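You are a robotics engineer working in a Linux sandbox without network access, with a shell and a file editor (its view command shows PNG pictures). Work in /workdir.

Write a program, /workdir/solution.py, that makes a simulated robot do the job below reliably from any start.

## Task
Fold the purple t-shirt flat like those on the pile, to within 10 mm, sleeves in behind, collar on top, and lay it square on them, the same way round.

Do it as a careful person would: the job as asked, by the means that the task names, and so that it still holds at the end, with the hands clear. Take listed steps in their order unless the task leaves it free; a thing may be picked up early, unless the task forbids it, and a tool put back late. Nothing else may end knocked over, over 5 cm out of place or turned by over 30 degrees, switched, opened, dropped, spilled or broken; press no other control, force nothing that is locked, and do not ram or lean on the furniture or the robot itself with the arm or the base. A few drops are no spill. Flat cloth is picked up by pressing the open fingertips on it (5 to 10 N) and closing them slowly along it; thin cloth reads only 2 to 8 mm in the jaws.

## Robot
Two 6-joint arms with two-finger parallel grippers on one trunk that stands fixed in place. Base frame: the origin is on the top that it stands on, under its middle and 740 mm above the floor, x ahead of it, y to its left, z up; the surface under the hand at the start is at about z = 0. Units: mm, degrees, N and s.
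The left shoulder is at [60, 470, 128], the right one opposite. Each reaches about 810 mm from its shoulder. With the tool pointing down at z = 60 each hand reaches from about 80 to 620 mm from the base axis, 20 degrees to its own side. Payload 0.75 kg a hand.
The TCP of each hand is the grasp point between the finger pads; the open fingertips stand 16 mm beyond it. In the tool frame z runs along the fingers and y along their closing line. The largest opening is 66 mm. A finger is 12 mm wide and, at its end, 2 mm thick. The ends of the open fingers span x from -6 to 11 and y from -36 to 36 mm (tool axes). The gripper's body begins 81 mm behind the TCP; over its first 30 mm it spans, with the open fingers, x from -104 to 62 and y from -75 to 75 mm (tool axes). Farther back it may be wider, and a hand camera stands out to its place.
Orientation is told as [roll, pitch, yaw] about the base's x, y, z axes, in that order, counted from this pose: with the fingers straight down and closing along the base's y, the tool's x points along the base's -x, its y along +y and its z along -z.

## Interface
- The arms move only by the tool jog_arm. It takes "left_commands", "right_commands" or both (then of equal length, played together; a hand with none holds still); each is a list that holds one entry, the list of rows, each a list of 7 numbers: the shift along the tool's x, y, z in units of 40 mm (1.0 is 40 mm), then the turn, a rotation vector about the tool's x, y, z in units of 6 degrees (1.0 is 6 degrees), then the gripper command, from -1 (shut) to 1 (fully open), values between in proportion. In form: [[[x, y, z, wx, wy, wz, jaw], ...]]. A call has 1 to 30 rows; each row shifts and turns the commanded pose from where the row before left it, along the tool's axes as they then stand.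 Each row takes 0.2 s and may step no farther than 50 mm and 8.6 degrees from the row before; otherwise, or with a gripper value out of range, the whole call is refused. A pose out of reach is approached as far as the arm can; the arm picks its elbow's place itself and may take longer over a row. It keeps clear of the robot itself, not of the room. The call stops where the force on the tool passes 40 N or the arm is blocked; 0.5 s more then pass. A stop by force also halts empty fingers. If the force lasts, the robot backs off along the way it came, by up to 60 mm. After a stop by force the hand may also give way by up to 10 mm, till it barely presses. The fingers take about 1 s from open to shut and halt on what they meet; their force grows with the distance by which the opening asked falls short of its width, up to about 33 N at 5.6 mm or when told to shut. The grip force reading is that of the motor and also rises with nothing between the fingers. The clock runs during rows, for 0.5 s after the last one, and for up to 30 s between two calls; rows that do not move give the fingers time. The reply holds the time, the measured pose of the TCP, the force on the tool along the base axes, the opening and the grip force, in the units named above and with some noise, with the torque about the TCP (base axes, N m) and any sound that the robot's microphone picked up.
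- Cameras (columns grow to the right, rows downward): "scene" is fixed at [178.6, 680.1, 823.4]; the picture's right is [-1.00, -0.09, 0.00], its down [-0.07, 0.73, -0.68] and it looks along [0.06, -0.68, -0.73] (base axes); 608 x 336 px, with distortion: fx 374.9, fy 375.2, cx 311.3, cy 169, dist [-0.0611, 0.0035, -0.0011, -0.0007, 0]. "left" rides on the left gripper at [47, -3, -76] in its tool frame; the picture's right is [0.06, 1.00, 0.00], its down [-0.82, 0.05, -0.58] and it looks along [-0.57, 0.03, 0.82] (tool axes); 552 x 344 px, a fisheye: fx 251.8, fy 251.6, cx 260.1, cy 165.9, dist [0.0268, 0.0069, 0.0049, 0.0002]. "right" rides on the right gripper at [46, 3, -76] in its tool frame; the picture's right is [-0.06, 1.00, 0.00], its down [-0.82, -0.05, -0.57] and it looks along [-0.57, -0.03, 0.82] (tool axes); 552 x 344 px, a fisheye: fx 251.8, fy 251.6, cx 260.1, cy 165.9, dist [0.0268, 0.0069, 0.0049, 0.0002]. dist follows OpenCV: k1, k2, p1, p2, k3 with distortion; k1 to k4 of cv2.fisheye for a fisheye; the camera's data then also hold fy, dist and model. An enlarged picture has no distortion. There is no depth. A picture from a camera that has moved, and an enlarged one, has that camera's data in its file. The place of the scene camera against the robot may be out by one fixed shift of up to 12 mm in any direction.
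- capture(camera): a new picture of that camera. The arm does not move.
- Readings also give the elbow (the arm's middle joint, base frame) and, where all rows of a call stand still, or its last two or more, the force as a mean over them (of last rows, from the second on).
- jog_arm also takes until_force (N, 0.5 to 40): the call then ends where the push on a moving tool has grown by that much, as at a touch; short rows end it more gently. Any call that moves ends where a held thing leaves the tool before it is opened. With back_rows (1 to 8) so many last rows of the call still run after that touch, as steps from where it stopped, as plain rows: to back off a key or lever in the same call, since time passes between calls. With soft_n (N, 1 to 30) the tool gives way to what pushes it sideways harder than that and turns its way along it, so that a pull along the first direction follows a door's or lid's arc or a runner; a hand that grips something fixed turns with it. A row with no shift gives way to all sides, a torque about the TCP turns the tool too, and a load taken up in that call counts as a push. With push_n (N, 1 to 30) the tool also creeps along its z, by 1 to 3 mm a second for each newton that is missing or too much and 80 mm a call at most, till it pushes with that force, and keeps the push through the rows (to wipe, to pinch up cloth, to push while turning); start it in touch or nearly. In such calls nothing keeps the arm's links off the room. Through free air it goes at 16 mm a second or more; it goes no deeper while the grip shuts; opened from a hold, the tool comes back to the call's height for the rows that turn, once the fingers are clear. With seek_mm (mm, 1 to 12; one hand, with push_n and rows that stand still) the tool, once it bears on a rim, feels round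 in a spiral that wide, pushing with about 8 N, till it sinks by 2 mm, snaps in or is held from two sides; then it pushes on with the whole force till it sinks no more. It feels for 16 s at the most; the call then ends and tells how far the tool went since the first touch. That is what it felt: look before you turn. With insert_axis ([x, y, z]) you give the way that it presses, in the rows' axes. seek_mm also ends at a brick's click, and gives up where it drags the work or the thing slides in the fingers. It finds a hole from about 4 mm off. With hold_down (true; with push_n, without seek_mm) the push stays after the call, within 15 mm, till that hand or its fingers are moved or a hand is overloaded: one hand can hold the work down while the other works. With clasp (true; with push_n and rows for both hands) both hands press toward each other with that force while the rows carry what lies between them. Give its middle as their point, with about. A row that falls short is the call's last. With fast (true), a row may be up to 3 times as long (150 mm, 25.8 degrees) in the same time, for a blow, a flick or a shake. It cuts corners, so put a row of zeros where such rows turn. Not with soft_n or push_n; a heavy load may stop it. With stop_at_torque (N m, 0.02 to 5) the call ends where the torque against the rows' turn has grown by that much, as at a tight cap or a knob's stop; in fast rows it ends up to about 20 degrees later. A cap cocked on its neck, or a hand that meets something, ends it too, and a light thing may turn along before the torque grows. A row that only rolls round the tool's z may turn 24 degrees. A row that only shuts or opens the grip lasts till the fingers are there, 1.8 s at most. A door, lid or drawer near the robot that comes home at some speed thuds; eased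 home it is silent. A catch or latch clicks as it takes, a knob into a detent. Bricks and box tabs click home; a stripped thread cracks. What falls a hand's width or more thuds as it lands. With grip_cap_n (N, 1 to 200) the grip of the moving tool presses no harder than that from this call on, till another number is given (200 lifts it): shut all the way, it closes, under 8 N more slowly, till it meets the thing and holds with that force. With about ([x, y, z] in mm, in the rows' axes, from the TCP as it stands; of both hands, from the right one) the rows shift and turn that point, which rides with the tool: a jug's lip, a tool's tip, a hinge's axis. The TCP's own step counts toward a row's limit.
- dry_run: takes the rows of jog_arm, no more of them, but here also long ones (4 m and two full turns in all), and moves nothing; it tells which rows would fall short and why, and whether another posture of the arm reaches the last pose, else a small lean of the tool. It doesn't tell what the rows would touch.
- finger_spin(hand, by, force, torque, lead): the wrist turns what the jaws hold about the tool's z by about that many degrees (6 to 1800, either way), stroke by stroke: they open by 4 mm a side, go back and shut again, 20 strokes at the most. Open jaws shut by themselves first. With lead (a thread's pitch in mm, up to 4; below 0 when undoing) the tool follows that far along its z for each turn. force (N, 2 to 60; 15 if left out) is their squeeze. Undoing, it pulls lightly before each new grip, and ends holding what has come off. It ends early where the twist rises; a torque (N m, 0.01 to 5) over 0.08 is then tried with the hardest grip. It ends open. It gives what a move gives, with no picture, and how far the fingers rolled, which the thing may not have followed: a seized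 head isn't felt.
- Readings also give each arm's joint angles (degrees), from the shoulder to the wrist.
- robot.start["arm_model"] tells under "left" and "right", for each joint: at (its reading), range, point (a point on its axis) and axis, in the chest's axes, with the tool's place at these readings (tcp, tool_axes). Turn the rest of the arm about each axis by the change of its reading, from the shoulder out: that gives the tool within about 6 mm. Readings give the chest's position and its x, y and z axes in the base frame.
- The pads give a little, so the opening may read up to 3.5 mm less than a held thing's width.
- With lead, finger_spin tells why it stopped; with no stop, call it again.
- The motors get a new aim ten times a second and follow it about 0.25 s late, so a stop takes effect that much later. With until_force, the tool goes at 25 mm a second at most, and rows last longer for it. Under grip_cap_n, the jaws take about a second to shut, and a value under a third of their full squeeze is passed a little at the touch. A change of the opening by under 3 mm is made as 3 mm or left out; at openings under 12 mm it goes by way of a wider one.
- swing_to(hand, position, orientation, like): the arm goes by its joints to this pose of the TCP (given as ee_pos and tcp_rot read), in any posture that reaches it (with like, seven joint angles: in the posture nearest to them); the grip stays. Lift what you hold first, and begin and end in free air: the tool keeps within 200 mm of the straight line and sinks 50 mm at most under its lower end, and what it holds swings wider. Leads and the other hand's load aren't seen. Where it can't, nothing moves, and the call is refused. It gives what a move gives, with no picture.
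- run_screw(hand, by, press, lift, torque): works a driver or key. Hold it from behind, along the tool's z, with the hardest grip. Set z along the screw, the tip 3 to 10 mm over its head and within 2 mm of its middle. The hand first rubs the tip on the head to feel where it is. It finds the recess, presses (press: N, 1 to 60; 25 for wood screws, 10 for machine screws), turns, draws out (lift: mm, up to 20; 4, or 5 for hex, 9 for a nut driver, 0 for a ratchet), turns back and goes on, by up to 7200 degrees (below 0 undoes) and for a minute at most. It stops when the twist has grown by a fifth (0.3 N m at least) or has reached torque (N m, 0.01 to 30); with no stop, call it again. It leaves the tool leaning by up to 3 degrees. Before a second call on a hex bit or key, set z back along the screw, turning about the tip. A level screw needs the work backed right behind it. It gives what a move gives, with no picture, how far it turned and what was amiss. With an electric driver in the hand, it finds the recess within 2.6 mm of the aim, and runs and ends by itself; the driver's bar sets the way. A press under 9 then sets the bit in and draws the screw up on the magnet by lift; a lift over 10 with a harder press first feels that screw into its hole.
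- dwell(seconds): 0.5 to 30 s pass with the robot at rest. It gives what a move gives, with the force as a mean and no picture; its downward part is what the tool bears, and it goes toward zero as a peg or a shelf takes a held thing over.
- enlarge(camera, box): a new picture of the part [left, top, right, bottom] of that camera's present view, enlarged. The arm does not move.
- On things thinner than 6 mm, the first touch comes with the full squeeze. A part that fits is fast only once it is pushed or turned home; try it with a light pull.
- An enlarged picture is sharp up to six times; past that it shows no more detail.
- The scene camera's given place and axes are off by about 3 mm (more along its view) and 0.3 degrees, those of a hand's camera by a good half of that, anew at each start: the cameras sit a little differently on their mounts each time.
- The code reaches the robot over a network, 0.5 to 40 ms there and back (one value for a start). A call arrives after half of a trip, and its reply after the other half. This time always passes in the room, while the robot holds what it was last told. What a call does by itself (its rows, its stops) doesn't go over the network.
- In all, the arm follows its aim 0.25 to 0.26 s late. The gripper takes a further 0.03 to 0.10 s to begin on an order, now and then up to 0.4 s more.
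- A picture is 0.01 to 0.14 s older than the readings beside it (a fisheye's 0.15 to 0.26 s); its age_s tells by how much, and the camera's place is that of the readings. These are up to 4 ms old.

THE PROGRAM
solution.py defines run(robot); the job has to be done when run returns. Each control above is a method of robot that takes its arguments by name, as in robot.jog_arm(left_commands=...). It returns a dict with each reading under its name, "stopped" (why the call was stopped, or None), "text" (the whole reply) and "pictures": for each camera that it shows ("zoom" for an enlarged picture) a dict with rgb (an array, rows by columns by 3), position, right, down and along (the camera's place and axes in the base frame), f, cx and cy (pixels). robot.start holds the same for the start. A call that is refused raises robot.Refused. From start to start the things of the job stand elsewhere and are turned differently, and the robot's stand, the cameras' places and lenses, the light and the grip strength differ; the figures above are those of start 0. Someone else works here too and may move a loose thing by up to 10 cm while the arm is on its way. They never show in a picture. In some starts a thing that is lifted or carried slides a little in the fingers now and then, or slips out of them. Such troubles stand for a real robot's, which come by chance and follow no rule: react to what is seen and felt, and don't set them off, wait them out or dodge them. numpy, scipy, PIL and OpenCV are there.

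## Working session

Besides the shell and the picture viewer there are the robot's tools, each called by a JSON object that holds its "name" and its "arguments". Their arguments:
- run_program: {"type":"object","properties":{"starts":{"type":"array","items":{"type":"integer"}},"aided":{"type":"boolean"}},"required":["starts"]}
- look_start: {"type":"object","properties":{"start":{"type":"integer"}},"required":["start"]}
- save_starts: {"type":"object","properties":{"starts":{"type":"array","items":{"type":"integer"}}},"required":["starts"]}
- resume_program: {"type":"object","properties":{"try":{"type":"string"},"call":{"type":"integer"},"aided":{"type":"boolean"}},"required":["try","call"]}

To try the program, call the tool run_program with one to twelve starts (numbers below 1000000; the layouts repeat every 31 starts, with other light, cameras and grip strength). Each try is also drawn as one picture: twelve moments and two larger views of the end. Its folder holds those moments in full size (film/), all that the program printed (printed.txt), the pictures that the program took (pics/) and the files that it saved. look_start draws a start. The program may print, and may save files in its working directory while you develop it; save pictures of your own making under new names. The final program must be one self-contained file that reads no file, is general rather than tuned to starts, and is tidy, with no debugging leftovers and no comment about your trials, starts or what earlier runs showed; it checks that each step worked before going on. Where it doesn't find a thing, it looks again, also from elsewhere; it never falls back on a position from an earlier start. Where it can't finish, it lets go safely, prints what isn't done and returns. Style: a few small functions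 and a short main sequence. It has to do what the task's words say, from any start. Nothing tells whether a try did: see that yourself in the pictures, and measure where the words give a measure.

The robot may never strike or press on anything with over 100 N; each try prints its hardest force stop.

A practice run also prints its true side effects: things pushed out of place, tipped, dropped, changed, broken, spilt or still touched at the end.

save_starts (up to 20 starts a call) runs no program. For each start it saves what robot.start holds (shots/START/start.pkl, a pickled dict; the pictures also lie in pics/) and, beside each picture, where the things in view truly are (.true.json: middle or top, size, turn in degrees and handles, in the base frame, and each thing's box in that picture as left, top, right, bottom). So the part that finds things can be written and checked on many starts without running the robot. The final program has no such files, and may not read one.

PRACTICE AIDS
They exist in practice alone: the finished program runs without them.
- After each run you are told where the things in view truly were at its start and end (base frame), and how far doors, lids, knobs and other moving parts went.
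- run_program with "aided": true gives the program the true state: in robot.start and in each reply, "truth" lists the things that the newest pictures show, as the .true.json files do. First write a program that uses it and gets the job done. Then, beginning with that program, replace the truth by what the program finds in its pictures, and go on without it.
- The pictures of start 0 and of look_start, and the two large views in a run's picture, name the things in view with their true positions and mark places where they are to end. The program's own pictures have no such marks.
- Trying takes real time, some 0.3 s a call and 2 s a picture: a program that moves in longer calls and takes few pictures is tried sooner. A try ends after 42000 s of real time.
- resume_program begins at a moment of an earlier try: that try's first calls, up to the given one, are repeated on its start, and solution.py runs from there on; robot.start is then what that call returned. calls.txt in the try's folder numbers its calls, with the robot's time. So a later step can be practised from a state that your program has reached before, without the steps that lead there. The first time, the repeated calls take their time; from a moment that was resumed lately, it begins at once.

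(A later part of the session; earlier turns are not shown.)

View /tmp/a.png

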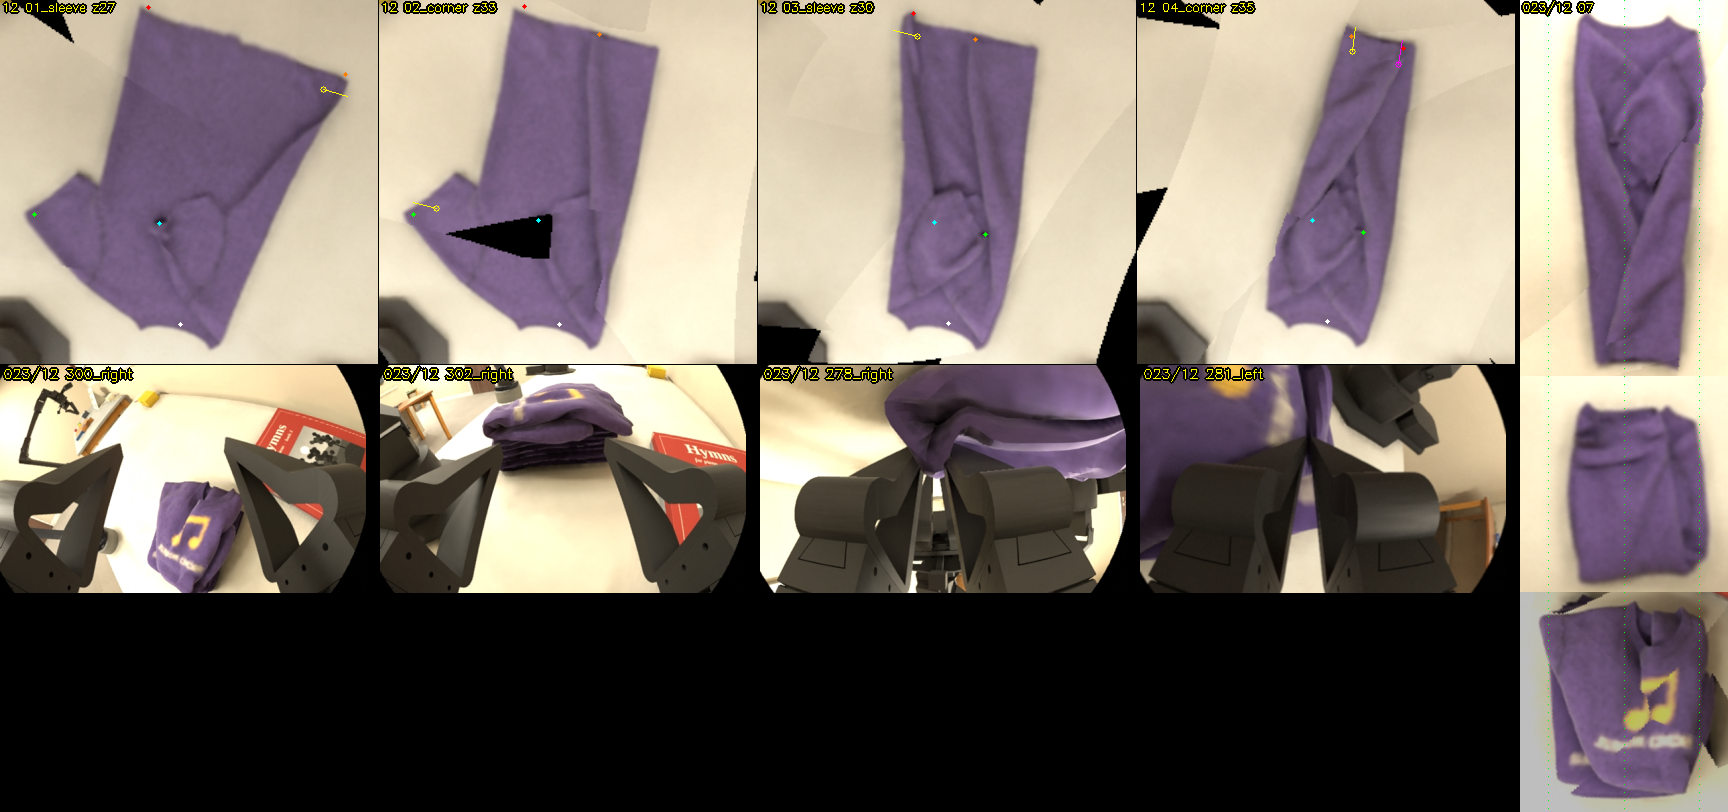

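```bash
cd /workdir/src; wc -l *.py; cat build.sh; cat core.py
```

```text
   514 core.py
   512 core7.py
   448 core_009.py
   477 core_010.py
   482 core_011.py
   484 core_016.py
    91 dbg.py
   199 hands.py
   187 hands7.py
   166 hands_009.py
   180 hands_010.py
   175 hands_011.py
   186 hands_016.py
   135 hands_old.py
   276 job1.py
   318 job2.py
   371 job3.py
   364 job4.py
   382 job5.py
   422 job6.py
   435 job7.py
   460 job8.py
   470 job9.py
    18 probe.py
    19 x1.py
    11 x2.py
    24 x3.py
     9 x4.py
     9 x5.py
  7824 total
#!/bin/bash
cd /workdir/src; cat core.py "$@" dbg.py > /workdir/solution.py
"""Unfolds a crumpled t-shirt, folds it like those on the pile and lays it on them."""
from dataclasses import dataclass

import cv2
import numpy as np
from scipy import ndimage
from scipy.optimize import least_squares
from scipy.spatial import ConvexHull, cKDTree
from scipy.spatial.transform import Rotation

HANDS = ("left", "right")
SIDE = {"left": 1, "right": -1}
SHOULDER = {"left": np.array([60.0, 470, 128]), "right": np.array([60.0, -470, 128])}
JOINT_LOW = np.array([-165, -98, 22, -100, 14, -165])
JOINT_HIGH = np.array([165, 65, 170, 100, 120, 165])
HAND_RIM = np.array([[x, s * y, -97] for x, y in ((-104, 0), (-104, 45), (0, 75), (62, 45), (62, 0))
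                     for s in (-1, 1)], float)
FAR_LIMIT = 590
OPEN = 66
CELL = 2.0


class Trouble(Exception):
    """A step did not work."""


class Missed(Trouble):
    """A pinch caught nothing."""


# ---------------------------------------------------------------- geometry

def rot(axes, *angles):
    """Turns about moving axes in degrees, as matrices; the angles may be arrays."""
    result = np.eye(3)
    for axis, angle in zip(axes, angles):
        cross = np.cross(np.eye(3), np.eye(3)["XYZ".index(axis)])
        angle = np.radians(angle)[..., None, None]
        result = result @ (np.eye(3) + np.sin(angle) * cross + (1 - np.cos(angle)) * (cross @ cross))
    return result


def norm(v):
    return np.linalg.norm(v, axis=-1)


def bearing(v):
    return np.degrees(np.arctan2(v[..., 1], v[..., 0]))


def toward(angle):
    return np.stack([np.cos(np.radians(angle)), np.sin(np.radians(angle))], -1)


def wrap(angle, period=360):
    return (angle + period / 2) % period - period / 2


def at_height(xy, z):
    return np.concatenate([xy, np.broadcast_to(z, np.shape(xy)[:-1])[..., None]], -1)


def grid(*axes):
    return np.stack(np.meshgrid(*axes, indexing="ij"), -1).reshape(-1, len(axes)).astype(float)


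@dataclass
class Frame:
    """A garment's place on the table: u runs across it to the right, v along it toward the collar."""
    origin: np.ndarray
    angle: float

    def world(self, uv):
        return self.origin + np.asarray(uv) @ toward(np.array([self.angle - 90, self.angle]))

    def local(self, xy):
        return (xy - self.origin) @ toward(np.array([self.angle - 90, self.angle])).T


def forward(hand, joints):
    """Fingertip position and tool axes at these joint angles."""
    q = np.moveaxis(joints, -1, 0)
    upper, fore = rot("ZY", q[0], q[1]), rot("ZY", q[0], q[1] + q[2] - 90)
    axes = fore @ rot("XYX", *q[3:]) @ rot("Y", 90)
    return SHOULDER[hand] + upper @ [60, 0, 300] + 300 * fore[..., 0] + 216 * axes[..., 2], axes


def inverse(hand, tip, axes):
    """Joint angles for a fingertip pose; a stretched arm where it is out of reach."""
    wrist = tip - 216 * axes[..., 2] - SHOULDER[hand]
    span = norm(wrist)
    rise = np.degrees(np.arcsin(wrist[..., 2] / span))
    upper, fore = (np.degrees(np.arccos(np.clip((a * a + span ** 2 - b * b) / (2 * a * span), -1, 1)))
                   for a, b in ((305.94, 300), (300, 305.94)))
    rest = np.swapaxes(rot("ZY", bearing(wrist), fore - rise), -1, -2) @ axes @ rot("Y", -90)
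    arm = np.stack([bearing(wrist), 78.69 - rise - upper, 11.31 + upper + fore], -1)
    return np.concatenate([arm, Rotation.from_matrix(rest).as_euler("XYX", degrees=True)], -1)


def hand_axes(heading, tilt):
    """Tool axes with the jaws closing across `heading`, the fingers tilted along the vectors `tilt`."""
    swing = Rotation.from_rotvec(at_height(tilt[..., ::-1] * [1, -1], 0), degrees=True).as_matrix()
    return swing @ rot("Z", heading) @ np.diag([-1.0, 1, -1])


# ---------------------------------------------------------------- arms

class Arms:
    """Moves both arms along joint paths, allowing for the offsets of their joint readings."""

    def __init__(self, robot):
        self.robot, self.reply = robot, robot.start
        self.offset = {hand: np.zeros(6) for hand in HANDS}
        self.command = {hand: self.read(hand) for hand in HANDS}
        self.opening = {hand: OPEN for hand in HANDS}
        self.queue, self.holding = [], set()
        self.pile, self.pile_size, self.pile_top = None, None, 0.0

    def read(self, hand):
        axes = rot("ZYX", *self.reply[hand + "_tcp_rot"][::-1]) @ np.diag([-1.0, 1, -1])
        return inverse(hand, self.reply[hand + "_ee_pos"] + 16 * axes[:, 2], axes)

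    def tip(self, hand):
        return forward(hand, self.read(hand) + self.offset[hand])[0]

    def aim(self, hand):
        """Joint angles at the end of all that is planned."""
        return (self.queue[-1][0] if self.queue else self.command)[hand] + self.offset[hand]

    def holds(self, hand):
        return self.reply[hand + "_finger_gap"] > 0.8

    def over_pile(self, points, margin):
        return (abs(self.pile.local(points[..., :2])) < self.pile_size / 2 + margin).all(-1)

    def strain(self, hand, tip, axes, partner=None, room=0):
        """Joint angles for candidate poses, and how far each breaks a joint limit or a clearance."""
        joints = inverse(hand, tip, axes)
        wrist = tip - 216 * axes[:, :, 2]
        cost = abs(joints - np.clip(joints, JOINT_LOW, JOINT_HIGH)).sum(1)
        cost += np.maximum(0, norm(wrist - SHOULDER[hand]) - 603)
        rim = np.asarray(tip)[..., None, :] + HAND_RIM @ np.swapaxes(axes, 1, 2)
        floor = 15 + (self.pile_top * self.over_pile(rim, 15) if self.pile else 0)
        gaps = [rim[..., 2] - floor, FAR_LIMIT - rim[..., 0]]
        elbow, foot = SHOULDER[hand] + rot("ZY", joints[:, 0], joints[:, 1]) @ [60, 0, 300], SHOULDER[hand] - [0, 0, 105]
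        forearm, fingers = np.linspace(wrist, elbow, 4, axis=1), (wrist + 208 * axes[:, :, 2])[:, None]
        for part, to_foot, to_mast in ((rim, 143, 52), (fingers, 160, 85), (forearm, 180, 106)):
            gaps.append(norm(part - foot) - to_foot)
            gaps.append(np.hypot(part[..., 0] + 0.42 * np.maximum(0, part[..., 2] - 100), part[..., 1]) - to_mast - room)
        if partner is not None:
            middle = np.reshape(tip, (-1, 3)).mean(0)
            for part, size in ((rim, 20), (wrist[:, None], 65)):
                gaps.append((part - (middle + partner) / 2) @ (middle - partner) / norm(middle - partner) - size)
        return joints, cost + sum(np.maximum(0, -gap.min(1)) for gap in gaps)

    def plan(self, paths=None, opening=None, step=48.0, rows=1):
        """Queues rows along joint paths {hand: [joints, ...]}, while the jaws go evenly to `opening`."""
        joints, jaws = self.queue[-1] if self.queue else (self.command, self.opening)
        count = max(map(len, paths.values())) if paths else 1
        fine, cost = {}, np.full(count * 12, 1e-6)
        for hand in HANDS:
            path = [np.clip(q, JOINT_LOW, JOINT_HIGH) - self.offset[hand] for q in (paths or {}).get(hand, [])]
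            path = np.array([joints[hand], *path])
            fine[hand] = ndimage.map_coordinates(
                path, grid(np.linspace(0, len(path) - 1, len(cost) + 1), range(6)).T, order=1,
                mode="nearest").reshape(-1, 6)
            tips, axes = forward(hand, fine[hand])
            turns = Rotation.from_matrix(np.swapaxes(axes[:-1], 1, 2) @ axes[1:]).magnitude()
            cost = np.max([cost, norm(np.diff(tips - 16 * axes[..., 2], axis=0)) / step, np.degrees(turns) / 8.2], 0)
        total = np.concatenate([[0], np.cumsum(cost)])
        rows = max(rows, int(np.ceil(total[-1])))
        for part in np.arange(1, rows + 1) / rows:
            self.queue.append((
                {h: np.array([np.interp(part * total[-1], total, q) for q in fine[h].T]) for h in HANDS},
                {h: jaws[h] + part * ((opening or {}).get(h, jaws[h]) - jaws[h]) for h in HANDS}))

    def rows(self, hand, states):
        tips, axes = forward(hand, np.array([self.command[hand]] + [joints[hand] for joints, _ in states]))
        shift = np.einsum("nij,ni->nj", axes[:-1], np.diff(tips - 16 * axes[..., 2], axis=0))
        turn = Rotation.from_matrix(np.swapaxes(axes[:-1], 1, 2) @ axes[1:]).as_rotvec(degrees=True)
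        jaws = np.clip([2 * opening[hand] / OPEN - 1 for _, opening in states], -1, 1)
        return np.column_stack([shift / 40, turn / 6, jaws]).tolist()

    def play(self):
        """Runs the queued rows; raises Trouble where the robot ends them early."""
        queue, self.queue = self.queue, []
        for first in range(0, len(queue), 30):
            states = queue[first:first + 30]
            moving = [h for h in HANDS if any(norm(q[h] - self.command[h]) > 1e-6 or jaws[h] != self.opening[h]
                                              for q, jaws in states)] or HANDS
            self.reply = self.robot.jog_arm(**{hand + "_commands": [self.rows(hand, states)] for hand in moving})
            self.command, self.opening = states[-1]
            if self.reply["stopped"] or "out of reach" in self.reply["text"]:
                self.command = {h: self.read(h) if h in moving else self.command[h] for h in HANDS}
                raise Trouble(self.reply["stopped"] or "a pose was out of reach")

    def others_away(self, paths):
        """These paths, and for each other empty hand one to its resting place."""
        return {h: [np.array([10 * SIDE[h], -25, 100, 0, 100, 0])] for h in HANDS if h not in self.holding} | paths


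# ---------------------------------------------------------------- cameras

@dataclass
class Picture:
    hand: str
    joints: np.ndarray
    rgb: np.ndarray


class Eyes:
    """The two hand cameras: choosing views, calibrating the joint offsets, mapping the table."""

    def __init__(self, arms):
        self.arms, self.lens, self.mount = arms, {}, {}
        self.random = np.random.default_rng(0)
        for hand in HANDS:
            self.lens[hand] = lens = arms.robot.start["pictures"][hand]
            tip, axes = forward(hand, arms.read(hand))
            self.mount[hand] = (axes.T @ (lens["position"] - tip),
                                axes.T @ np.column_stack([lens["right"], lens["down"], lens["along"]]))

    def camera(self, hand, joints):
        tip, axes = forward(hand, joints)
        return tip + axes @ self.mount[hand][0], axes @ self.mount[hand][1]

    def project(self, hand, joints, points, margin=0):
        """Pixels of points, and how well each is seen from above (0 where the fingers hide it)."""
        lens, (place, axes) = self.lens[hand], self.camera(hand, joints)
        sight = points - place[..., None, :]
        local = sight @ axes
        off_axis = norm(local[..., :2]) + 1e-9
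        angle = np.arctan2(off_axis, local[..., 2])
        radius = angle * np.polyval([*lens["dist"][::-1], 1], angle ** 2)
        shift = local[..., :2] * (radius / off_axis)[..., None] * [lens["f"], lens["fy"]]
        pixels = shift + [lens["cx"], lens["cy"]]
        across, down = abs(shift[..., 0]), shift[..., 1]
        clear = ((down < 0.28 * np.clip(across - 90, 0, 130) - 66 - margin)
                 | (across < 0.24 * np.maximum(0, down + 35) + 68 - margin))
        clear &= (norm(shift) < 255 - margin) & (abs(pixels[..., 1] - 171.5) < 169 - margin)
        return pixels, clear * (-sight[..., 2] / norm(sight)).clip(0) ** 2 / norm(sight)

    def views(self, hand, target, heights, count=3000, slant=0.45):
        """Random safe joint angles at which the hand's camera looks toward `target`."""
        draw = lambda low, high: self.random.uniform(low, high, count)
        place, turn = self.mount[hand]
        spread = slant * heights[1] + max(0, norm(target[:2] - SHOULDER[hand][:2]) - 500)
        camera = target + at_height(toward(draw(0, 360)) * draw(0, spread)[:, None], draw(*heights))
        sight = target - camera
        axes = rot("ZYZ", bearing(sight), np.degrees(np.arccos(sight[:, 2] / norm(sight))), draw(-180, 180))
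        axes = axes @ rot("XY", draw(-32, 30), draw(-25, 25)) @ turn.T
        tips = camera - axes @ place
        joints, cost = self.arms.strain(hand, tips, axes, room=55)
        return joints[(cost == 0) & (tips[:, 2] > self.arms.pile_top + 110) & (joints[:, 2] > 38) & (joints[:, 2] < 135)]

    def take(self, hand, views):
        """Pictures from these views, with the other arm out of the way."""
        pictures = []
        for joints in sorted(views, key=lambda q: q[5] * np.sign(views[0][5] - self.arms.aim(hand)[5])):
            self.arms.plan(self.arms.others_away({hand: [joints]}), {hand: OPEN})
            self.arms.plan(rows=2)
            try:
                self.arms.play()
            except (Trouble, self.arms.robot.Refused) as trouble:
                print("A view was left out:", trouble)
                continue
            rgb = self.arms.robot.capture(camera=hand)["pictures"][hand]["rgb"]
            pictures.append(Picture(hand, self.arms.read(hand), rgb))
        return pictures

    def cover(self, hand, points, heights, most=4):
        """Pictures that together show `points` from as nearly above as the arm allows."""
        views = self.views(hand, points.mean(0), heights)
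        quality = self.project(hand, views, points, margin=6)[1]
        quality = np.sqrt(quality / quality.max())
        quality[quality < 0.5 * quality.max(0)] = 0
        chosen, have = [], np.zeros(len(points))
        while len(chosen) < most and (not chosen or (have[quality.max(0) > 0] == 0).any()):
            travel = abs(views - (chosen[-1] if chosen else self.arms.aim(hand))).max(1)
            best = np.argmax(np.maximum(quality - have, 0).sum(1) * (1 - travel / 1500))
            chosen.append(views[best])
            have = np.maximum(have, quality[best])
        return self.take(hand, chosen)

    def view_from(self, hand, points, place):
        """The joint angles that show the most of `points` with the camera nearest to `place`."""
        views = self.views(hand, points.mean(0), (260, 430), 6000, 0.9)
        hidden = (self.project(hand, views, points, margin=6)[1] == 0).mean(1)
        return views[np.argmin(norm((self.camera(hand, views)[0] - place) * [1, 1, 0.4]) + 1000 * hidden)]

    def chart(self, pictures, low, high, height):
        """The pictures laid on the level plane at `height`, without what the pile hides there."""
        shape = ((np.asarray(high) - low) / CELL).astype(int)
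        points = at_height(low + CELL * grid(range(shape[0]), range(shape[1])), height)
        rgb, best = np.zeros((*shape, 3), np.uint8), np.zeros(shape)
        for picture in pictures:
            joints = picture.joints + self.arms.offset[picture.hand]
            pixels, quality = self.project(picture.hand, joints, points)
            if self.arms.pile and height < self.arms.pile_top / 2:
                camera = self.camera(picture.hand, joints)[0]
                for part in np.linspace(0, self.arms.pile_top / camera[2], 4):
                    quality[self.arms.over_pile(points + part * (camera - points), 9)] = 0
            better = quality.reshape(shape) > best
            laid = cv2.remap(picture.rgb, pixels.reshape(*shape, 2).astype(np.float32), None, cv2.INTER_LINEAR)
            rgb[better], best[better] = laid[better], quality.reshape(shape)[better]
        return Chart(np.asarray(low), rgb, best > 0)

    def sight_print(self, hand, mark):
        """Joint angles and pixels of the print's marks, from a variety of wrist postures."""
        views = self.views(hand, mark, (260, 540), 12000)
        ring = mark + at_height(85 * toward(np.arange(0, 360, 45)), 0)
        pixels, quality = self.project(hand, views, ring, margin=12)
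        good = quality.min(1) > 0.45 * quality.min(1).max()
        views, traits = views[good], np.column_stack([views[good], pixels[good].mean(1) / 3])
        chosen = [0]
        while len(chosen) < 10:
            chosen.append(np.argmax(cKDTree(traits[chosen]).query(traits)[0]))
        return self.sightings(self.take(hand, views[chosen]), mark)

    def sightings(self, pictures, mark):
        found = [(picture, self.chart([picture], mark[:2] - 200, mark[:2] + 200, mark[2]).marks()) for picture in pictures]
        return [(p.joints, self.project(p.hand, p.joints + self.arms.offset[p.hand], at_height(marks, mark[2]))[0])
                for p, marks in found if marks is not None]

    def find_print(self, pictures, mark):
        """The three marks of the print near `mark`, in space, from one hand's pictures; or None."""
        hand, sightings = pictures[0].hand, self.sightings(pictures, mark)
        if len(sightings) < 2:
            return None
        joints, pixels = map(np.array, zip(*sightings))
        misfit = lambda x: (self.project(hand, joints + self.arms.offset[hand], x.reshape(3, 3))[0] - pixels).ravel()
        return least_squares(misfit, np.tile(mark, 3), loss="soft_l1").x.reshape(3, 3)

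    def section(self, pictures, middle, height):
        """The points round `middle` on the level plane at `height` that all pictures show as cloth."""
        charts = [self.chart([picture], middle - 220, middle + 220, height) for picture in pictures]
        inside = np.all([chart.cloth | ~chart.seen for chart in charts], 0) & (sum(chart.seen for chart in charts) > 1)
        inside = ndimage.binary_opening(inside)
        return charts[0].xy[inside & largest(ndimage.binary_dilation(inside, iterations=12))]

    def calibrate(self, mark):
        """Fits joint offsets and camera mounts to views of the print near `mark`; gives its height."""
        sightings = {hand: [] for hand in HANDS}
        for hand in HANDS * 3:
            if len(sightings[hand]) < 7:
                sightings[hand] += self.sight_print(hand, mark)
        if min(map(len, sightings.values())) < 5:
            raise Trouble("the print on the pile was not seen often enough")
        spread = np.tile([1.2, 0.5, 0.5, 4, 4, 4, 0.2, 0.2, 0.2, 1, 1, 1], 2)
        mounts = dict(self.mount)

        def misfit(x):
            errors = []
            for hand, values in zip(HANDS, (x[9:] * spread).reshape(2, 12)):
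                self.arms.offset[hand] = values[:6]
                self.mount[hand] = mounts[hand][0] + values[9:], mounts[hand][1] @ rot("XYZ", *values[6:9])
                joints, pixels = map(np.array, zip(*sightings[hand]))
                errors += [self.project(hand, joints + values[:6], x[:9].reshape(3, 3))[0] - pixels]
            return np.append(np.concatenate(errors) / 0.6, x[9:])

        rough = least_squares(misfit, np.append(np.tile(mark, 3), np.zeros(24)))
        fit = least_squares(misfit, rough.x, loss="soft_l1")
        if np.percentile(abs(misfit(fit.x)[:-24]), 85) > 3.5:
            self.arms.offset, self.mount = {hand: np.zeros(6) for hand in HANDS}, mounts
            raise Trouble("the views of the pile do not agree")
        print("CAL", list(map(len, sightings.values())), np.percentile(abs(fit.fun[:-24]), 85).round(2), fit.x[:9], self.arms.offset)  # DBG
        return fit.x[:9].reshape(3, 3).mean(0)


@dataclass
class Chart:
    """A top view of the table; rows run along x, columns along y."""
    corner: np.ndarray
    rgb: np.ndarray
    seen: np.ndarray

    def __post_init__(self):
        red, green, blue = np.moveaxis(cv2.GaussianBlur(self.rgb.astype(np.float32), (0, 0), 0.7), -1, 0)
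        total = red + green + blue + 20
        self.green = green
        self.purple = self.seen & (blue - green > 0.04 * total) & (red - green > 0.02 * total)
        self.cloth = ndimage.binary_fill_holes(self.purple)
        self.yellow = self.seen & self.cloth & (green - blue > 0.07 * total)
        self.xy = self.corner + CELL * np.stack(np.indices(self.seen.shape), -1)

    def at(self, layer, points):
        cells = np.moveaxis(points - self.corner, -1, 0) / CELL
        return ndimage.map_coordinates(layer.astype(np.float32), cells, order=0)

    def note(self):
        """Middle of the largest yellow print on purple cloth, or None."""
        spot = self.yellow & largest(ndimage.binary_dilation(self.yellow, iterations=4))
        return self.xy[spot].mean(0) if spot.sum() > 80 else None

    def marks(self):
        """The note's middle and a point in the left and the right half of the lettering, or None."""
        note = self.note()
        if note is None:
            return None
        top = ndimage.binary_fill_holes(ndimage.binary_closing(self.purple, iterations=6))
        top = ndimage.binary_erosion(top, iterations=2) & (norm(self.xy - note) < 125)
        ink = top * np.maximum(0, self.green / np.median(self.green[top]) - 1.4)
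        yellow = ndimage.binary_propagation(self.yellow & (ink > 0), mask=ink > 0.1)
        white = largest(ndimage.binary_dilation((ink > 0.3) & ~yellow, iterations=5)) & ~yellow & (ink > 0)
        if min(yellow.sum(), white.sum()) < 80 or not self.seen[ndimage.binary_dilation(yellow | white)].all():
            return None
        note, middle = (np.average(self.xy[part], 0, ink[part]) for part in (yellow, white))
        variance, axes = np.linalg.eigh(np.cov(self.xy[white].T, aweights=ink[white]))
        half = axes[:, 1] * np.sqrt(variance[1]) * np.sign(np.linalg.det([axes[:, 1], note - middle]))
        return np.array([note, middle - half, middle + half]) if variance[0] < 64 and 33 < norm(half) < 48 else None


def largest(mask):
    labels, _ = ndimage.label(mask)
    return labels == 1 + np.argmax(np.bincount(labels.ravel(), minlength=2)[1:])


# ---------------------------------------------------------------- the shirt

HALF_PATTERN = np.array([[157, 0], [157, 255], [195, 240], [247, 322], [157, 380], [62, 418], [53, 435], [22, 425]], float)
PATTERN = np.concatenate([HALF_PATTERN, HALF_PATTERN[::-1] * [-1, 1]])


def trace(polygon, spacing):
    """Evenly spaced points round a counter-clockwise polygon, and the bearings of its outward normals."""
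    closed = np.vstack([polygon, polygon[:1]])
    along = np.concatenate([[0], np.cumsum(norm(np.diff(closed, axis=0)))])
    points = np.column_stack([np.interp(np.arange(0, along[-1], spacing), along, c) for c in closed.T])
    return points, bearing(np.roll(points, -1, 0) - np.roll(points, 1, 0)) - 90


OUTLINE, OUTLINE_NORMALS = trace(PATTERN, 6)
NECK = OUTLINE[:, 1] > 412
SHOULDERS = (OUTLINE[:, 1] > 385) & ~NECK
HEM = OUTLINE[:, 1] < 1
SIDES = (OUTLINE[:, 1] < 220) & ~HEM
SLEEVES = abs(OUTLINE[:, 0]) > 175


def shape_terms(uv):
    """The terms by which the pattern may shift, shear and bend at these places."""
    u, v = np.moveaxis((np.asarray(uv) - [0, 220]) / 200, -1, 0)
    return np.stack([np.ones_like(u), u, v, u * v, v * v], -1)


class Shirt:
    """The shirt as one chart shows it: its edge, and the place where its pattern fits that best."""

    def __init__(self, chart, before=None):
        self.chart, self.mask, self.drawn_from = chart, largest(ndimage.binary_opening(chart.cloth)), None
        self.area = self.mask.sum() * CELL ** 2
        if self.area < 8000:
            raise Trouble("the shirt is not in view")
        self.points = chart.xy[self.mask]
        contour = cv2.findContours(self.mask.astype(np.uint8), cv2.RETR_EXTERNAL, cv2.CHAIN_APPROX_NONE)[0][0]
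        edge = ndimage.gaussian_filter1d(chart.corner + CELL * contour[:, 0, ::-1], 1.2, axis=0, mode="wrap")
        self.edge, self.normals = trace(edge, 4)
        self.tree = cKDTree(self.edge)
        if before:
            self.frame, self.warp, self.fits = self.refine(before.frame, before.warp, 4)
        else:
            self.frame, self.warp, self.fits = max(map(self.refine, self.guesses()), key=lambda fit: fit[2] @ (1 + NECK))

    def guesses(self):
        peaks = []
        for angle in range(0, 360, 3):
            own, seen = np.nonzero(abs(wrap(OUTLINE_NORMALS[:, None] + angle - 90 - self.normals)) < 20)
            origins = self.edge[seen] - Frame(np.zeros(2), angle).world(OUTLINE)[own]
            votes, *bins = np.histogram2d(*origins.T, [np.arange(-900, 1300, 8)] * 2, weights=1.0 + NECK[own])
            votes = cv2.GaussianBlur(votes, (3, 3), 0.8)
            cell = np.unravel_index(votes.argmax(), votes.shape)
            peaks.append((votes.max(), Frame(bins[0][list(cell)] + 4.0, angle)))
        return [frame for _, frame in sorted(peaks, key=lambda peak: -peak[0])[:12]]

    def match(self, frame, warp, reach):
        """Which points of the pattern lie within reach of the edge, the edge's normals there and how far off it is."""
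        points = frame.world(OUTLINE) + shape_terms(OUTLINE) @ warp
        distance, near = self.tree.query(points)
        fits = (distance < reach) & (abs(wrap(OUTLINE_NORMALS + frame.angle - 90 - self.normals[near])) < 35)
        normals = toward(self.normals[near][fits])
        return fits, normals, ((self.edge[near] - points)[fits] * normals).sum(1)

    def refine(self, frame, rest=np.zeros((5, 2)), firmness=1):
        """Draws the pattern onto the edge, letting it give a little; tells which of its points get there."""
        warp, stiffness = rest, firmness * np.diag(np.repeat([0.02, 0.4, 0.4, 1.2, 1.2], 2))
        for reach in (14, 18, 18, 18, 16, 14, 12, 10, 8, 8):
            fits, normals, errors = self.match(frame, warp, reach)
            slope = (shape_terms(OUTLINE[fits])[:, :, None] * normals[:, None]).reshape(-1, 10)
            errors += slope @ (warp - rest).ravel()
            warp = rest + np.linalg.solve(slope.T @ slope + stiffness, slope.T @ errors).reshape(5, 2)
        return frame, warp, fits

    def place(self, uv):
        """Where these places of the pattern lie on the table."""
        return self.frame.world(uv) + shape_terms(uv) @ self.warp

    def course(self, start, end):
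        return bearing(self.place(end) - self.place(start))

    def covered(self, us, vs):
        """Those of these places of the pattern on which cloth lies."""
        places = grid(us, vs)
        places = places[self.chart.at(self.mask, self.place(places)) > 0]
        if len(places) == 0:
            raise Trouble("the shirt is not where it lay")
        return places

    def fit(self, part, side=0):
        """The share of that part of the pattern (on that side) which lies on the edge."""
        return self.fits[part & (OUTLINE[:, 0] * side >= 0)].mean()

    def face_up(self):
        chest = norm(self.chart.xy[self.chart.yellow & self.mask] - self.place([0, 318])) < 55
        return chest.sum() > 100
```

```bash
cd /workdir/src; cat hands.py
```

```text
# ---------------------------------------------------------------- handling cloth

@dataclass
class Move:
    """One hand pinches at `grip`, closing along the bearing `line`, and follows `path`.

    The rows of the path are x, y, z and the turn about the upright. With `anchored`, one finger
    stays at `grip` and the other comes to it from along `line`.
    """
    grip: np.ndarray
    line: float
    path: np.ndarray
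    opening: float = 42
    anchored: bool = True
    slack: float = 0.3
    lean: tuple = (0, 0)
    level: float = 0
    cant: float = 0


def contact(axes):
    """How far along the tool's x the part of a fingertip lies that meets a level surface."""
    return np.clip(2.5 - 40 * axes[..., 2, 0], -5, 10)


def spaced(path):
    """The path without its first point, cut into short steps; its fourth column is an angle."""
    path = np.array(path, float)
    counts = np.ceil(norm(np.diff(path[:, :4], axis=0) * [1, 1, 1, 4]) / 70 + 1e-6).astype(int)
    return np.concatenate([np.linspace(a, b, n + 1)[1:] for a, b, n in zip(path, path[1:], counts)])


class Hands:
    """Pinches cloth, carries it and lets it go."""
    PINCHES = grid(range(-60, 61, 6), range(-42, 49, 3), (-8, 0, 8))
    CARRIES = grid((-60, -25, 0, 25, 60), range(-104, 105, 8), range(-104, 105, 8))

    def __init__(self, arms):
        self.arms, self.heading, self.contact = arms, {}, {}

    def pinch_pose(self, hand, move, heading, partner):
        """The best heading near `heading` and its tool axes for this pinch, and what they cost."""
        turn, tilt, cant = self.PINCHES.T
        cants = cant[:, None] * toward(heading + turn + 90) - move.cant * toward(move.line + turn)
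        axes = hand_axes(heading + turn, tilt[:, None] * toward(heading + turn) + cants)
        cost = abs(turn) / move.slack + 0.7 * abs(tilt) + 3 * abs(cant)
        middle = move.grip + move.anchored * move.opening / 2 * toward(move.line)
        cost += 1000 * (move.level < self.arms.pile_top / 2 and self.arms.over_pile(middle, move.opening / 2 + 10))
        for point in (at_height(move.grip, move.level - 7), at_height(middle, move.level + 35)):
            tips = point - contact(axes)[:, None] * axes[:, :, 0]
            joints, strain = self.arms.strain(hand, tips, axes, None if partner is None else point + partner)
            cost += 20 * strain + np.maximum(0, 45 - joints[:, 2]) + 0.03 * abs(joints[:, 5])
        best = cost.argmin()
        return heading + turn[best], axes[best], cost[best]

    def trail(self, hand, joints, heading, path, lean=(0, 0), partners=None, held=0):
        """Joint angles along a path, as upright (or at last as leaning) as the arm allows, and their cost."""
        turn, tilt = self.CARRIES[:, 0], self.CARRIES[:, 1:]
        trail, total = [joints], 0
        for index, point in enumerate(path):
            axes = hand_axes(heading + point[3] + turn, tilt)
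            tips = point[:3] - held * axes[:, :, 0]
            options, strain = self.arms.strain(hand, tips, axes, None if partners is None else partners[index, :3])
            cost = norm(tilt - np.multiply(lean, (index + 1) / len(path))) + 2 * abs(turn) + 20 * strain
            cost += np.maximum(0, 45 - options[:, 2])
            travel = norm(options - trail[-1])
            jump = 5 * np.maximum(0, travel - 65)
            best = np.argmin(cost + jump + 0.004 * travel ** 2)
            total += cost[best] / len(path) + 20 * strain[best] + jump[best] + 0.0004 * travel[best] ** 2
            trail.append(options[best])
        return trail[1:], total

    def prepare(self, moves):
        """For each hand the pinch (middle, tool axes), the path's joint angles and its first heading; and the cost of all."""
        plans, total = {}, 0
        for hand, move in moves.items():
            other = next((moves[h] for h in moves if h != hand), None)
            options = []
            for side in (-90, 90):
                heading, axes, cost = self.pinch_pose(hand, move, move.line + side, other and at_height(other.grip - move.grip, 0))
                middle = move.grip + move.anchored * move.opening / 2 * toward(heading - side)
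                trail, more = self.trail(hand, inverse(hand, at_height(move.grip, move.level), axes), move.line + side,
                                         move.path, move.lean, other and other.path, contact(axes))
                options.append((cost + more, middle, axes, trail, move.line + side))
            cost, *plans[hand] = min(options, key=lambda option: option[0])
            total += cost
        return plans, total

    def touch(self, choices):
        """Sets the open fingertips on the cloth for the cheapest of these sets of moves {hand: Move}.

        Gives those moves, their plans, and for each hand a function from a place to joint angles that press there.
        """
        (plans, cost), moves = min(((self.prepare(moves), moves) for moves in choices), key=lambda option: option[0][1])
        print("touch", round(cost), {h: (m.grip.round(), round(m.line), np.round(m.path[-1]), plans[h][2][-1].round()) for h, m in moves.items()})  # DBG
        if cost > 900:
            raise Trouble("the cloth is out of reach")
        arms = self.arms
        corner = {h: contact(plans[h][1]) * plans[h][1][:, 0] for h in moves}
        pose = lambda hand, xy, z: inverse(hand, at_height(xy, z) - corner[hand], plans[hand][1])
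        hover = {h: pose(h, plans[h][0], moves[h].level + 35) for h in moves}
        centre = np.mean([move.grip for move in moves.values()], 0)
        apart = {h: 60 * (moves[h].grip - centre) / (1 + norm(moves[h].grip - centre)) for h in moves}
        arms.plan(arms.others_away({h: [self.shifted(h, hover[h], [*apart[h], 110])] for h in moves}),
                  {h: moves[h].opening for h in moves})
        arms.plan({h: [self.shifted(h, hover[h], [0, 0, 50])] for h in moves})
        arms.plan({h: [hover[h]] for h in moves}, step=30)
        arms.play()
        lag = {h: arms.command[h] - arms.read(h) for h in moves}
        arms.plan({h: [pose(h, plans[h][0], moves[h].level + 3) + lag[h]] for h in moves}, step=12)
        try:
            arms.play()
        except Trouble as trouble:
            print("The cloth is thick here:", trouble)
        print("lag", {h: (arms.tip(h) + corner[h] - at_height(plans[h][0], moves[h].level + 3)).round(1) for h in moves})  # DBG
        depth = {h: max(moves[h].level, (arms.tip(h) + corner[h])[2] - 6) - norm(moves[h].grip - SHOULDER[h][:2]) / 70 for h in moves}
        return moves, plans, lambda hand, xy, ease=0: pose(hand, xy, depth[hand] + ease) + lag[hand]

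    def pinch(self, *choices):
        """Takes hold for the cheapest of these sets of moves {hand: Move}; gives it and its joint paths."""
        arms = self.arms
        moves, plans, pressing = self.touch(choices)
        arms.plan({h: [pressing(h, plans[h][0])] for h in moves})
        anchored = any(move.anchored for move in moves.values())
        arms.plan({h: [pressing(h, moves[h].grip)] for h in moves}, dict.fromkeys(moves, 0), rows=6 if anchored else 1)
        arms.plan(rows=1)
        try:
            arms.play()
        except Trouble as trouble:
            print("The cloth is thick here:", trouble)
            arms.plan(opening=dict.fromkeys(moves, 0))
            arms.play()
        snap("pinch", *moves)  # DBG
        arms.holding |= set(moves)
        self.heading |= {h: plans[h][3] for h in moves}
        self.contact |= {h: contact(plans[h][1]) for h in moves}
        if not all(map(arms.holds, moves)):
            raise Missed("the pinch caught nothing")
        return moves, {h: plans[h][2] for h in moves}

    def slide(self, hand, start, end, ease=2):
        """Presses the open fingertips on the cloth at `start` and draws it along the table to `end`."""
        move = Move(start, bearing(end - start) + 90, np.array([[*end, 40, 0]]), opening=60, anchored=False)
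        pressing = self.touch([{hand: move}])[2]
        for point in (start, end):
            self.arms.plan({hand: [pressing(hand, point, ease)]}, step=15)
        self.arms.plan(rows=1)
        self.rise([hand])

    def carry(self, *choices):
        """Makes the cheapest of these sets of moves {hand: Move}; gives the one that it made."""
        moves, trails = self.pinch(*choices)
        self.run(trails, {h: moves[h].path for h in moves})
        return moves

    def follow(self, paths, step=48, lean=(0, 0)):
        """Carries what is held on along these paths {hand: rows of x, y, z, turn}."""
        partner = lambda hand: next((paths[h] for h in paths if h != hand), None)
        self.run({h: self.trail(h, self.arms.aim(h), self.heading[h], paths[h], lean, partner(h), self.contact[h])[0]
                  for h in paths}, paths, step)

    def run(self, trails, paths, step=48):
        self.heading |= {h: self.heading[h] + paths[h][-1][3] for h in paths}
        self.arms.plan(trails, step=step)
        self.arms.play()
        self.check()

    def check(self):
        if not all(self.arms.holds(hand) for hand in self.arms.holding):
            raise Trouble("the cloth is not in the jaws")

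    def shifted(self, hand, joints, shift):
        """Joint angles with the fingertips shifted, leaning otherwise only where the arm needs it."""
        tip, axes = forward(hand, joints)
        same, strain = self.arms.strain(hand, tip + shift, axes[None])
        if strain[0] == 0:
            return same[0]
        lean = np.degrees(np.arccos(min(1, -axes[2, 2]))) * toward(bearing(axes[:, 2]))
        heading = bearing((hand_axes(0, lean).T @ axes)[:, 1] * [-1, 1, 1]) - 90
        return self.trail(hand, joints, heading, [np.append(tip + shift, 0)], lean)[0][0]

    def release(self, direction, stroke=0, exact=False):
        """Opens the jaws toward that bearing, strokes the cloth flat by that much and rises."""
        arms = self.arms
        hands, arms.holding = sorted(arms.holding), set()
        snap("held", *hands)  # DBG
        if exact:
            arms.plan({h: [arms.aim(h) + arms.command[h] - arms.read(h)] for h in hands}, rows=2)
        for shift, rows in ((13, 3), (1 + stroke, 1)):
            arms.plan({h: [self.shifted(h, arms.aim(h), at_height(shift * toward(direction), 0))] for h in hands},
                      dict.fromkeys(hands, 30), step=20, rows=rows)
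        self.rise(hands)

    def rise(self, hands):
        for height in (45, 80):
            self.arms.plan({h: [self.shifted(h, self.arms.aim(h), [0, 0, height])] for h in hands})
        self.arms.play()
```

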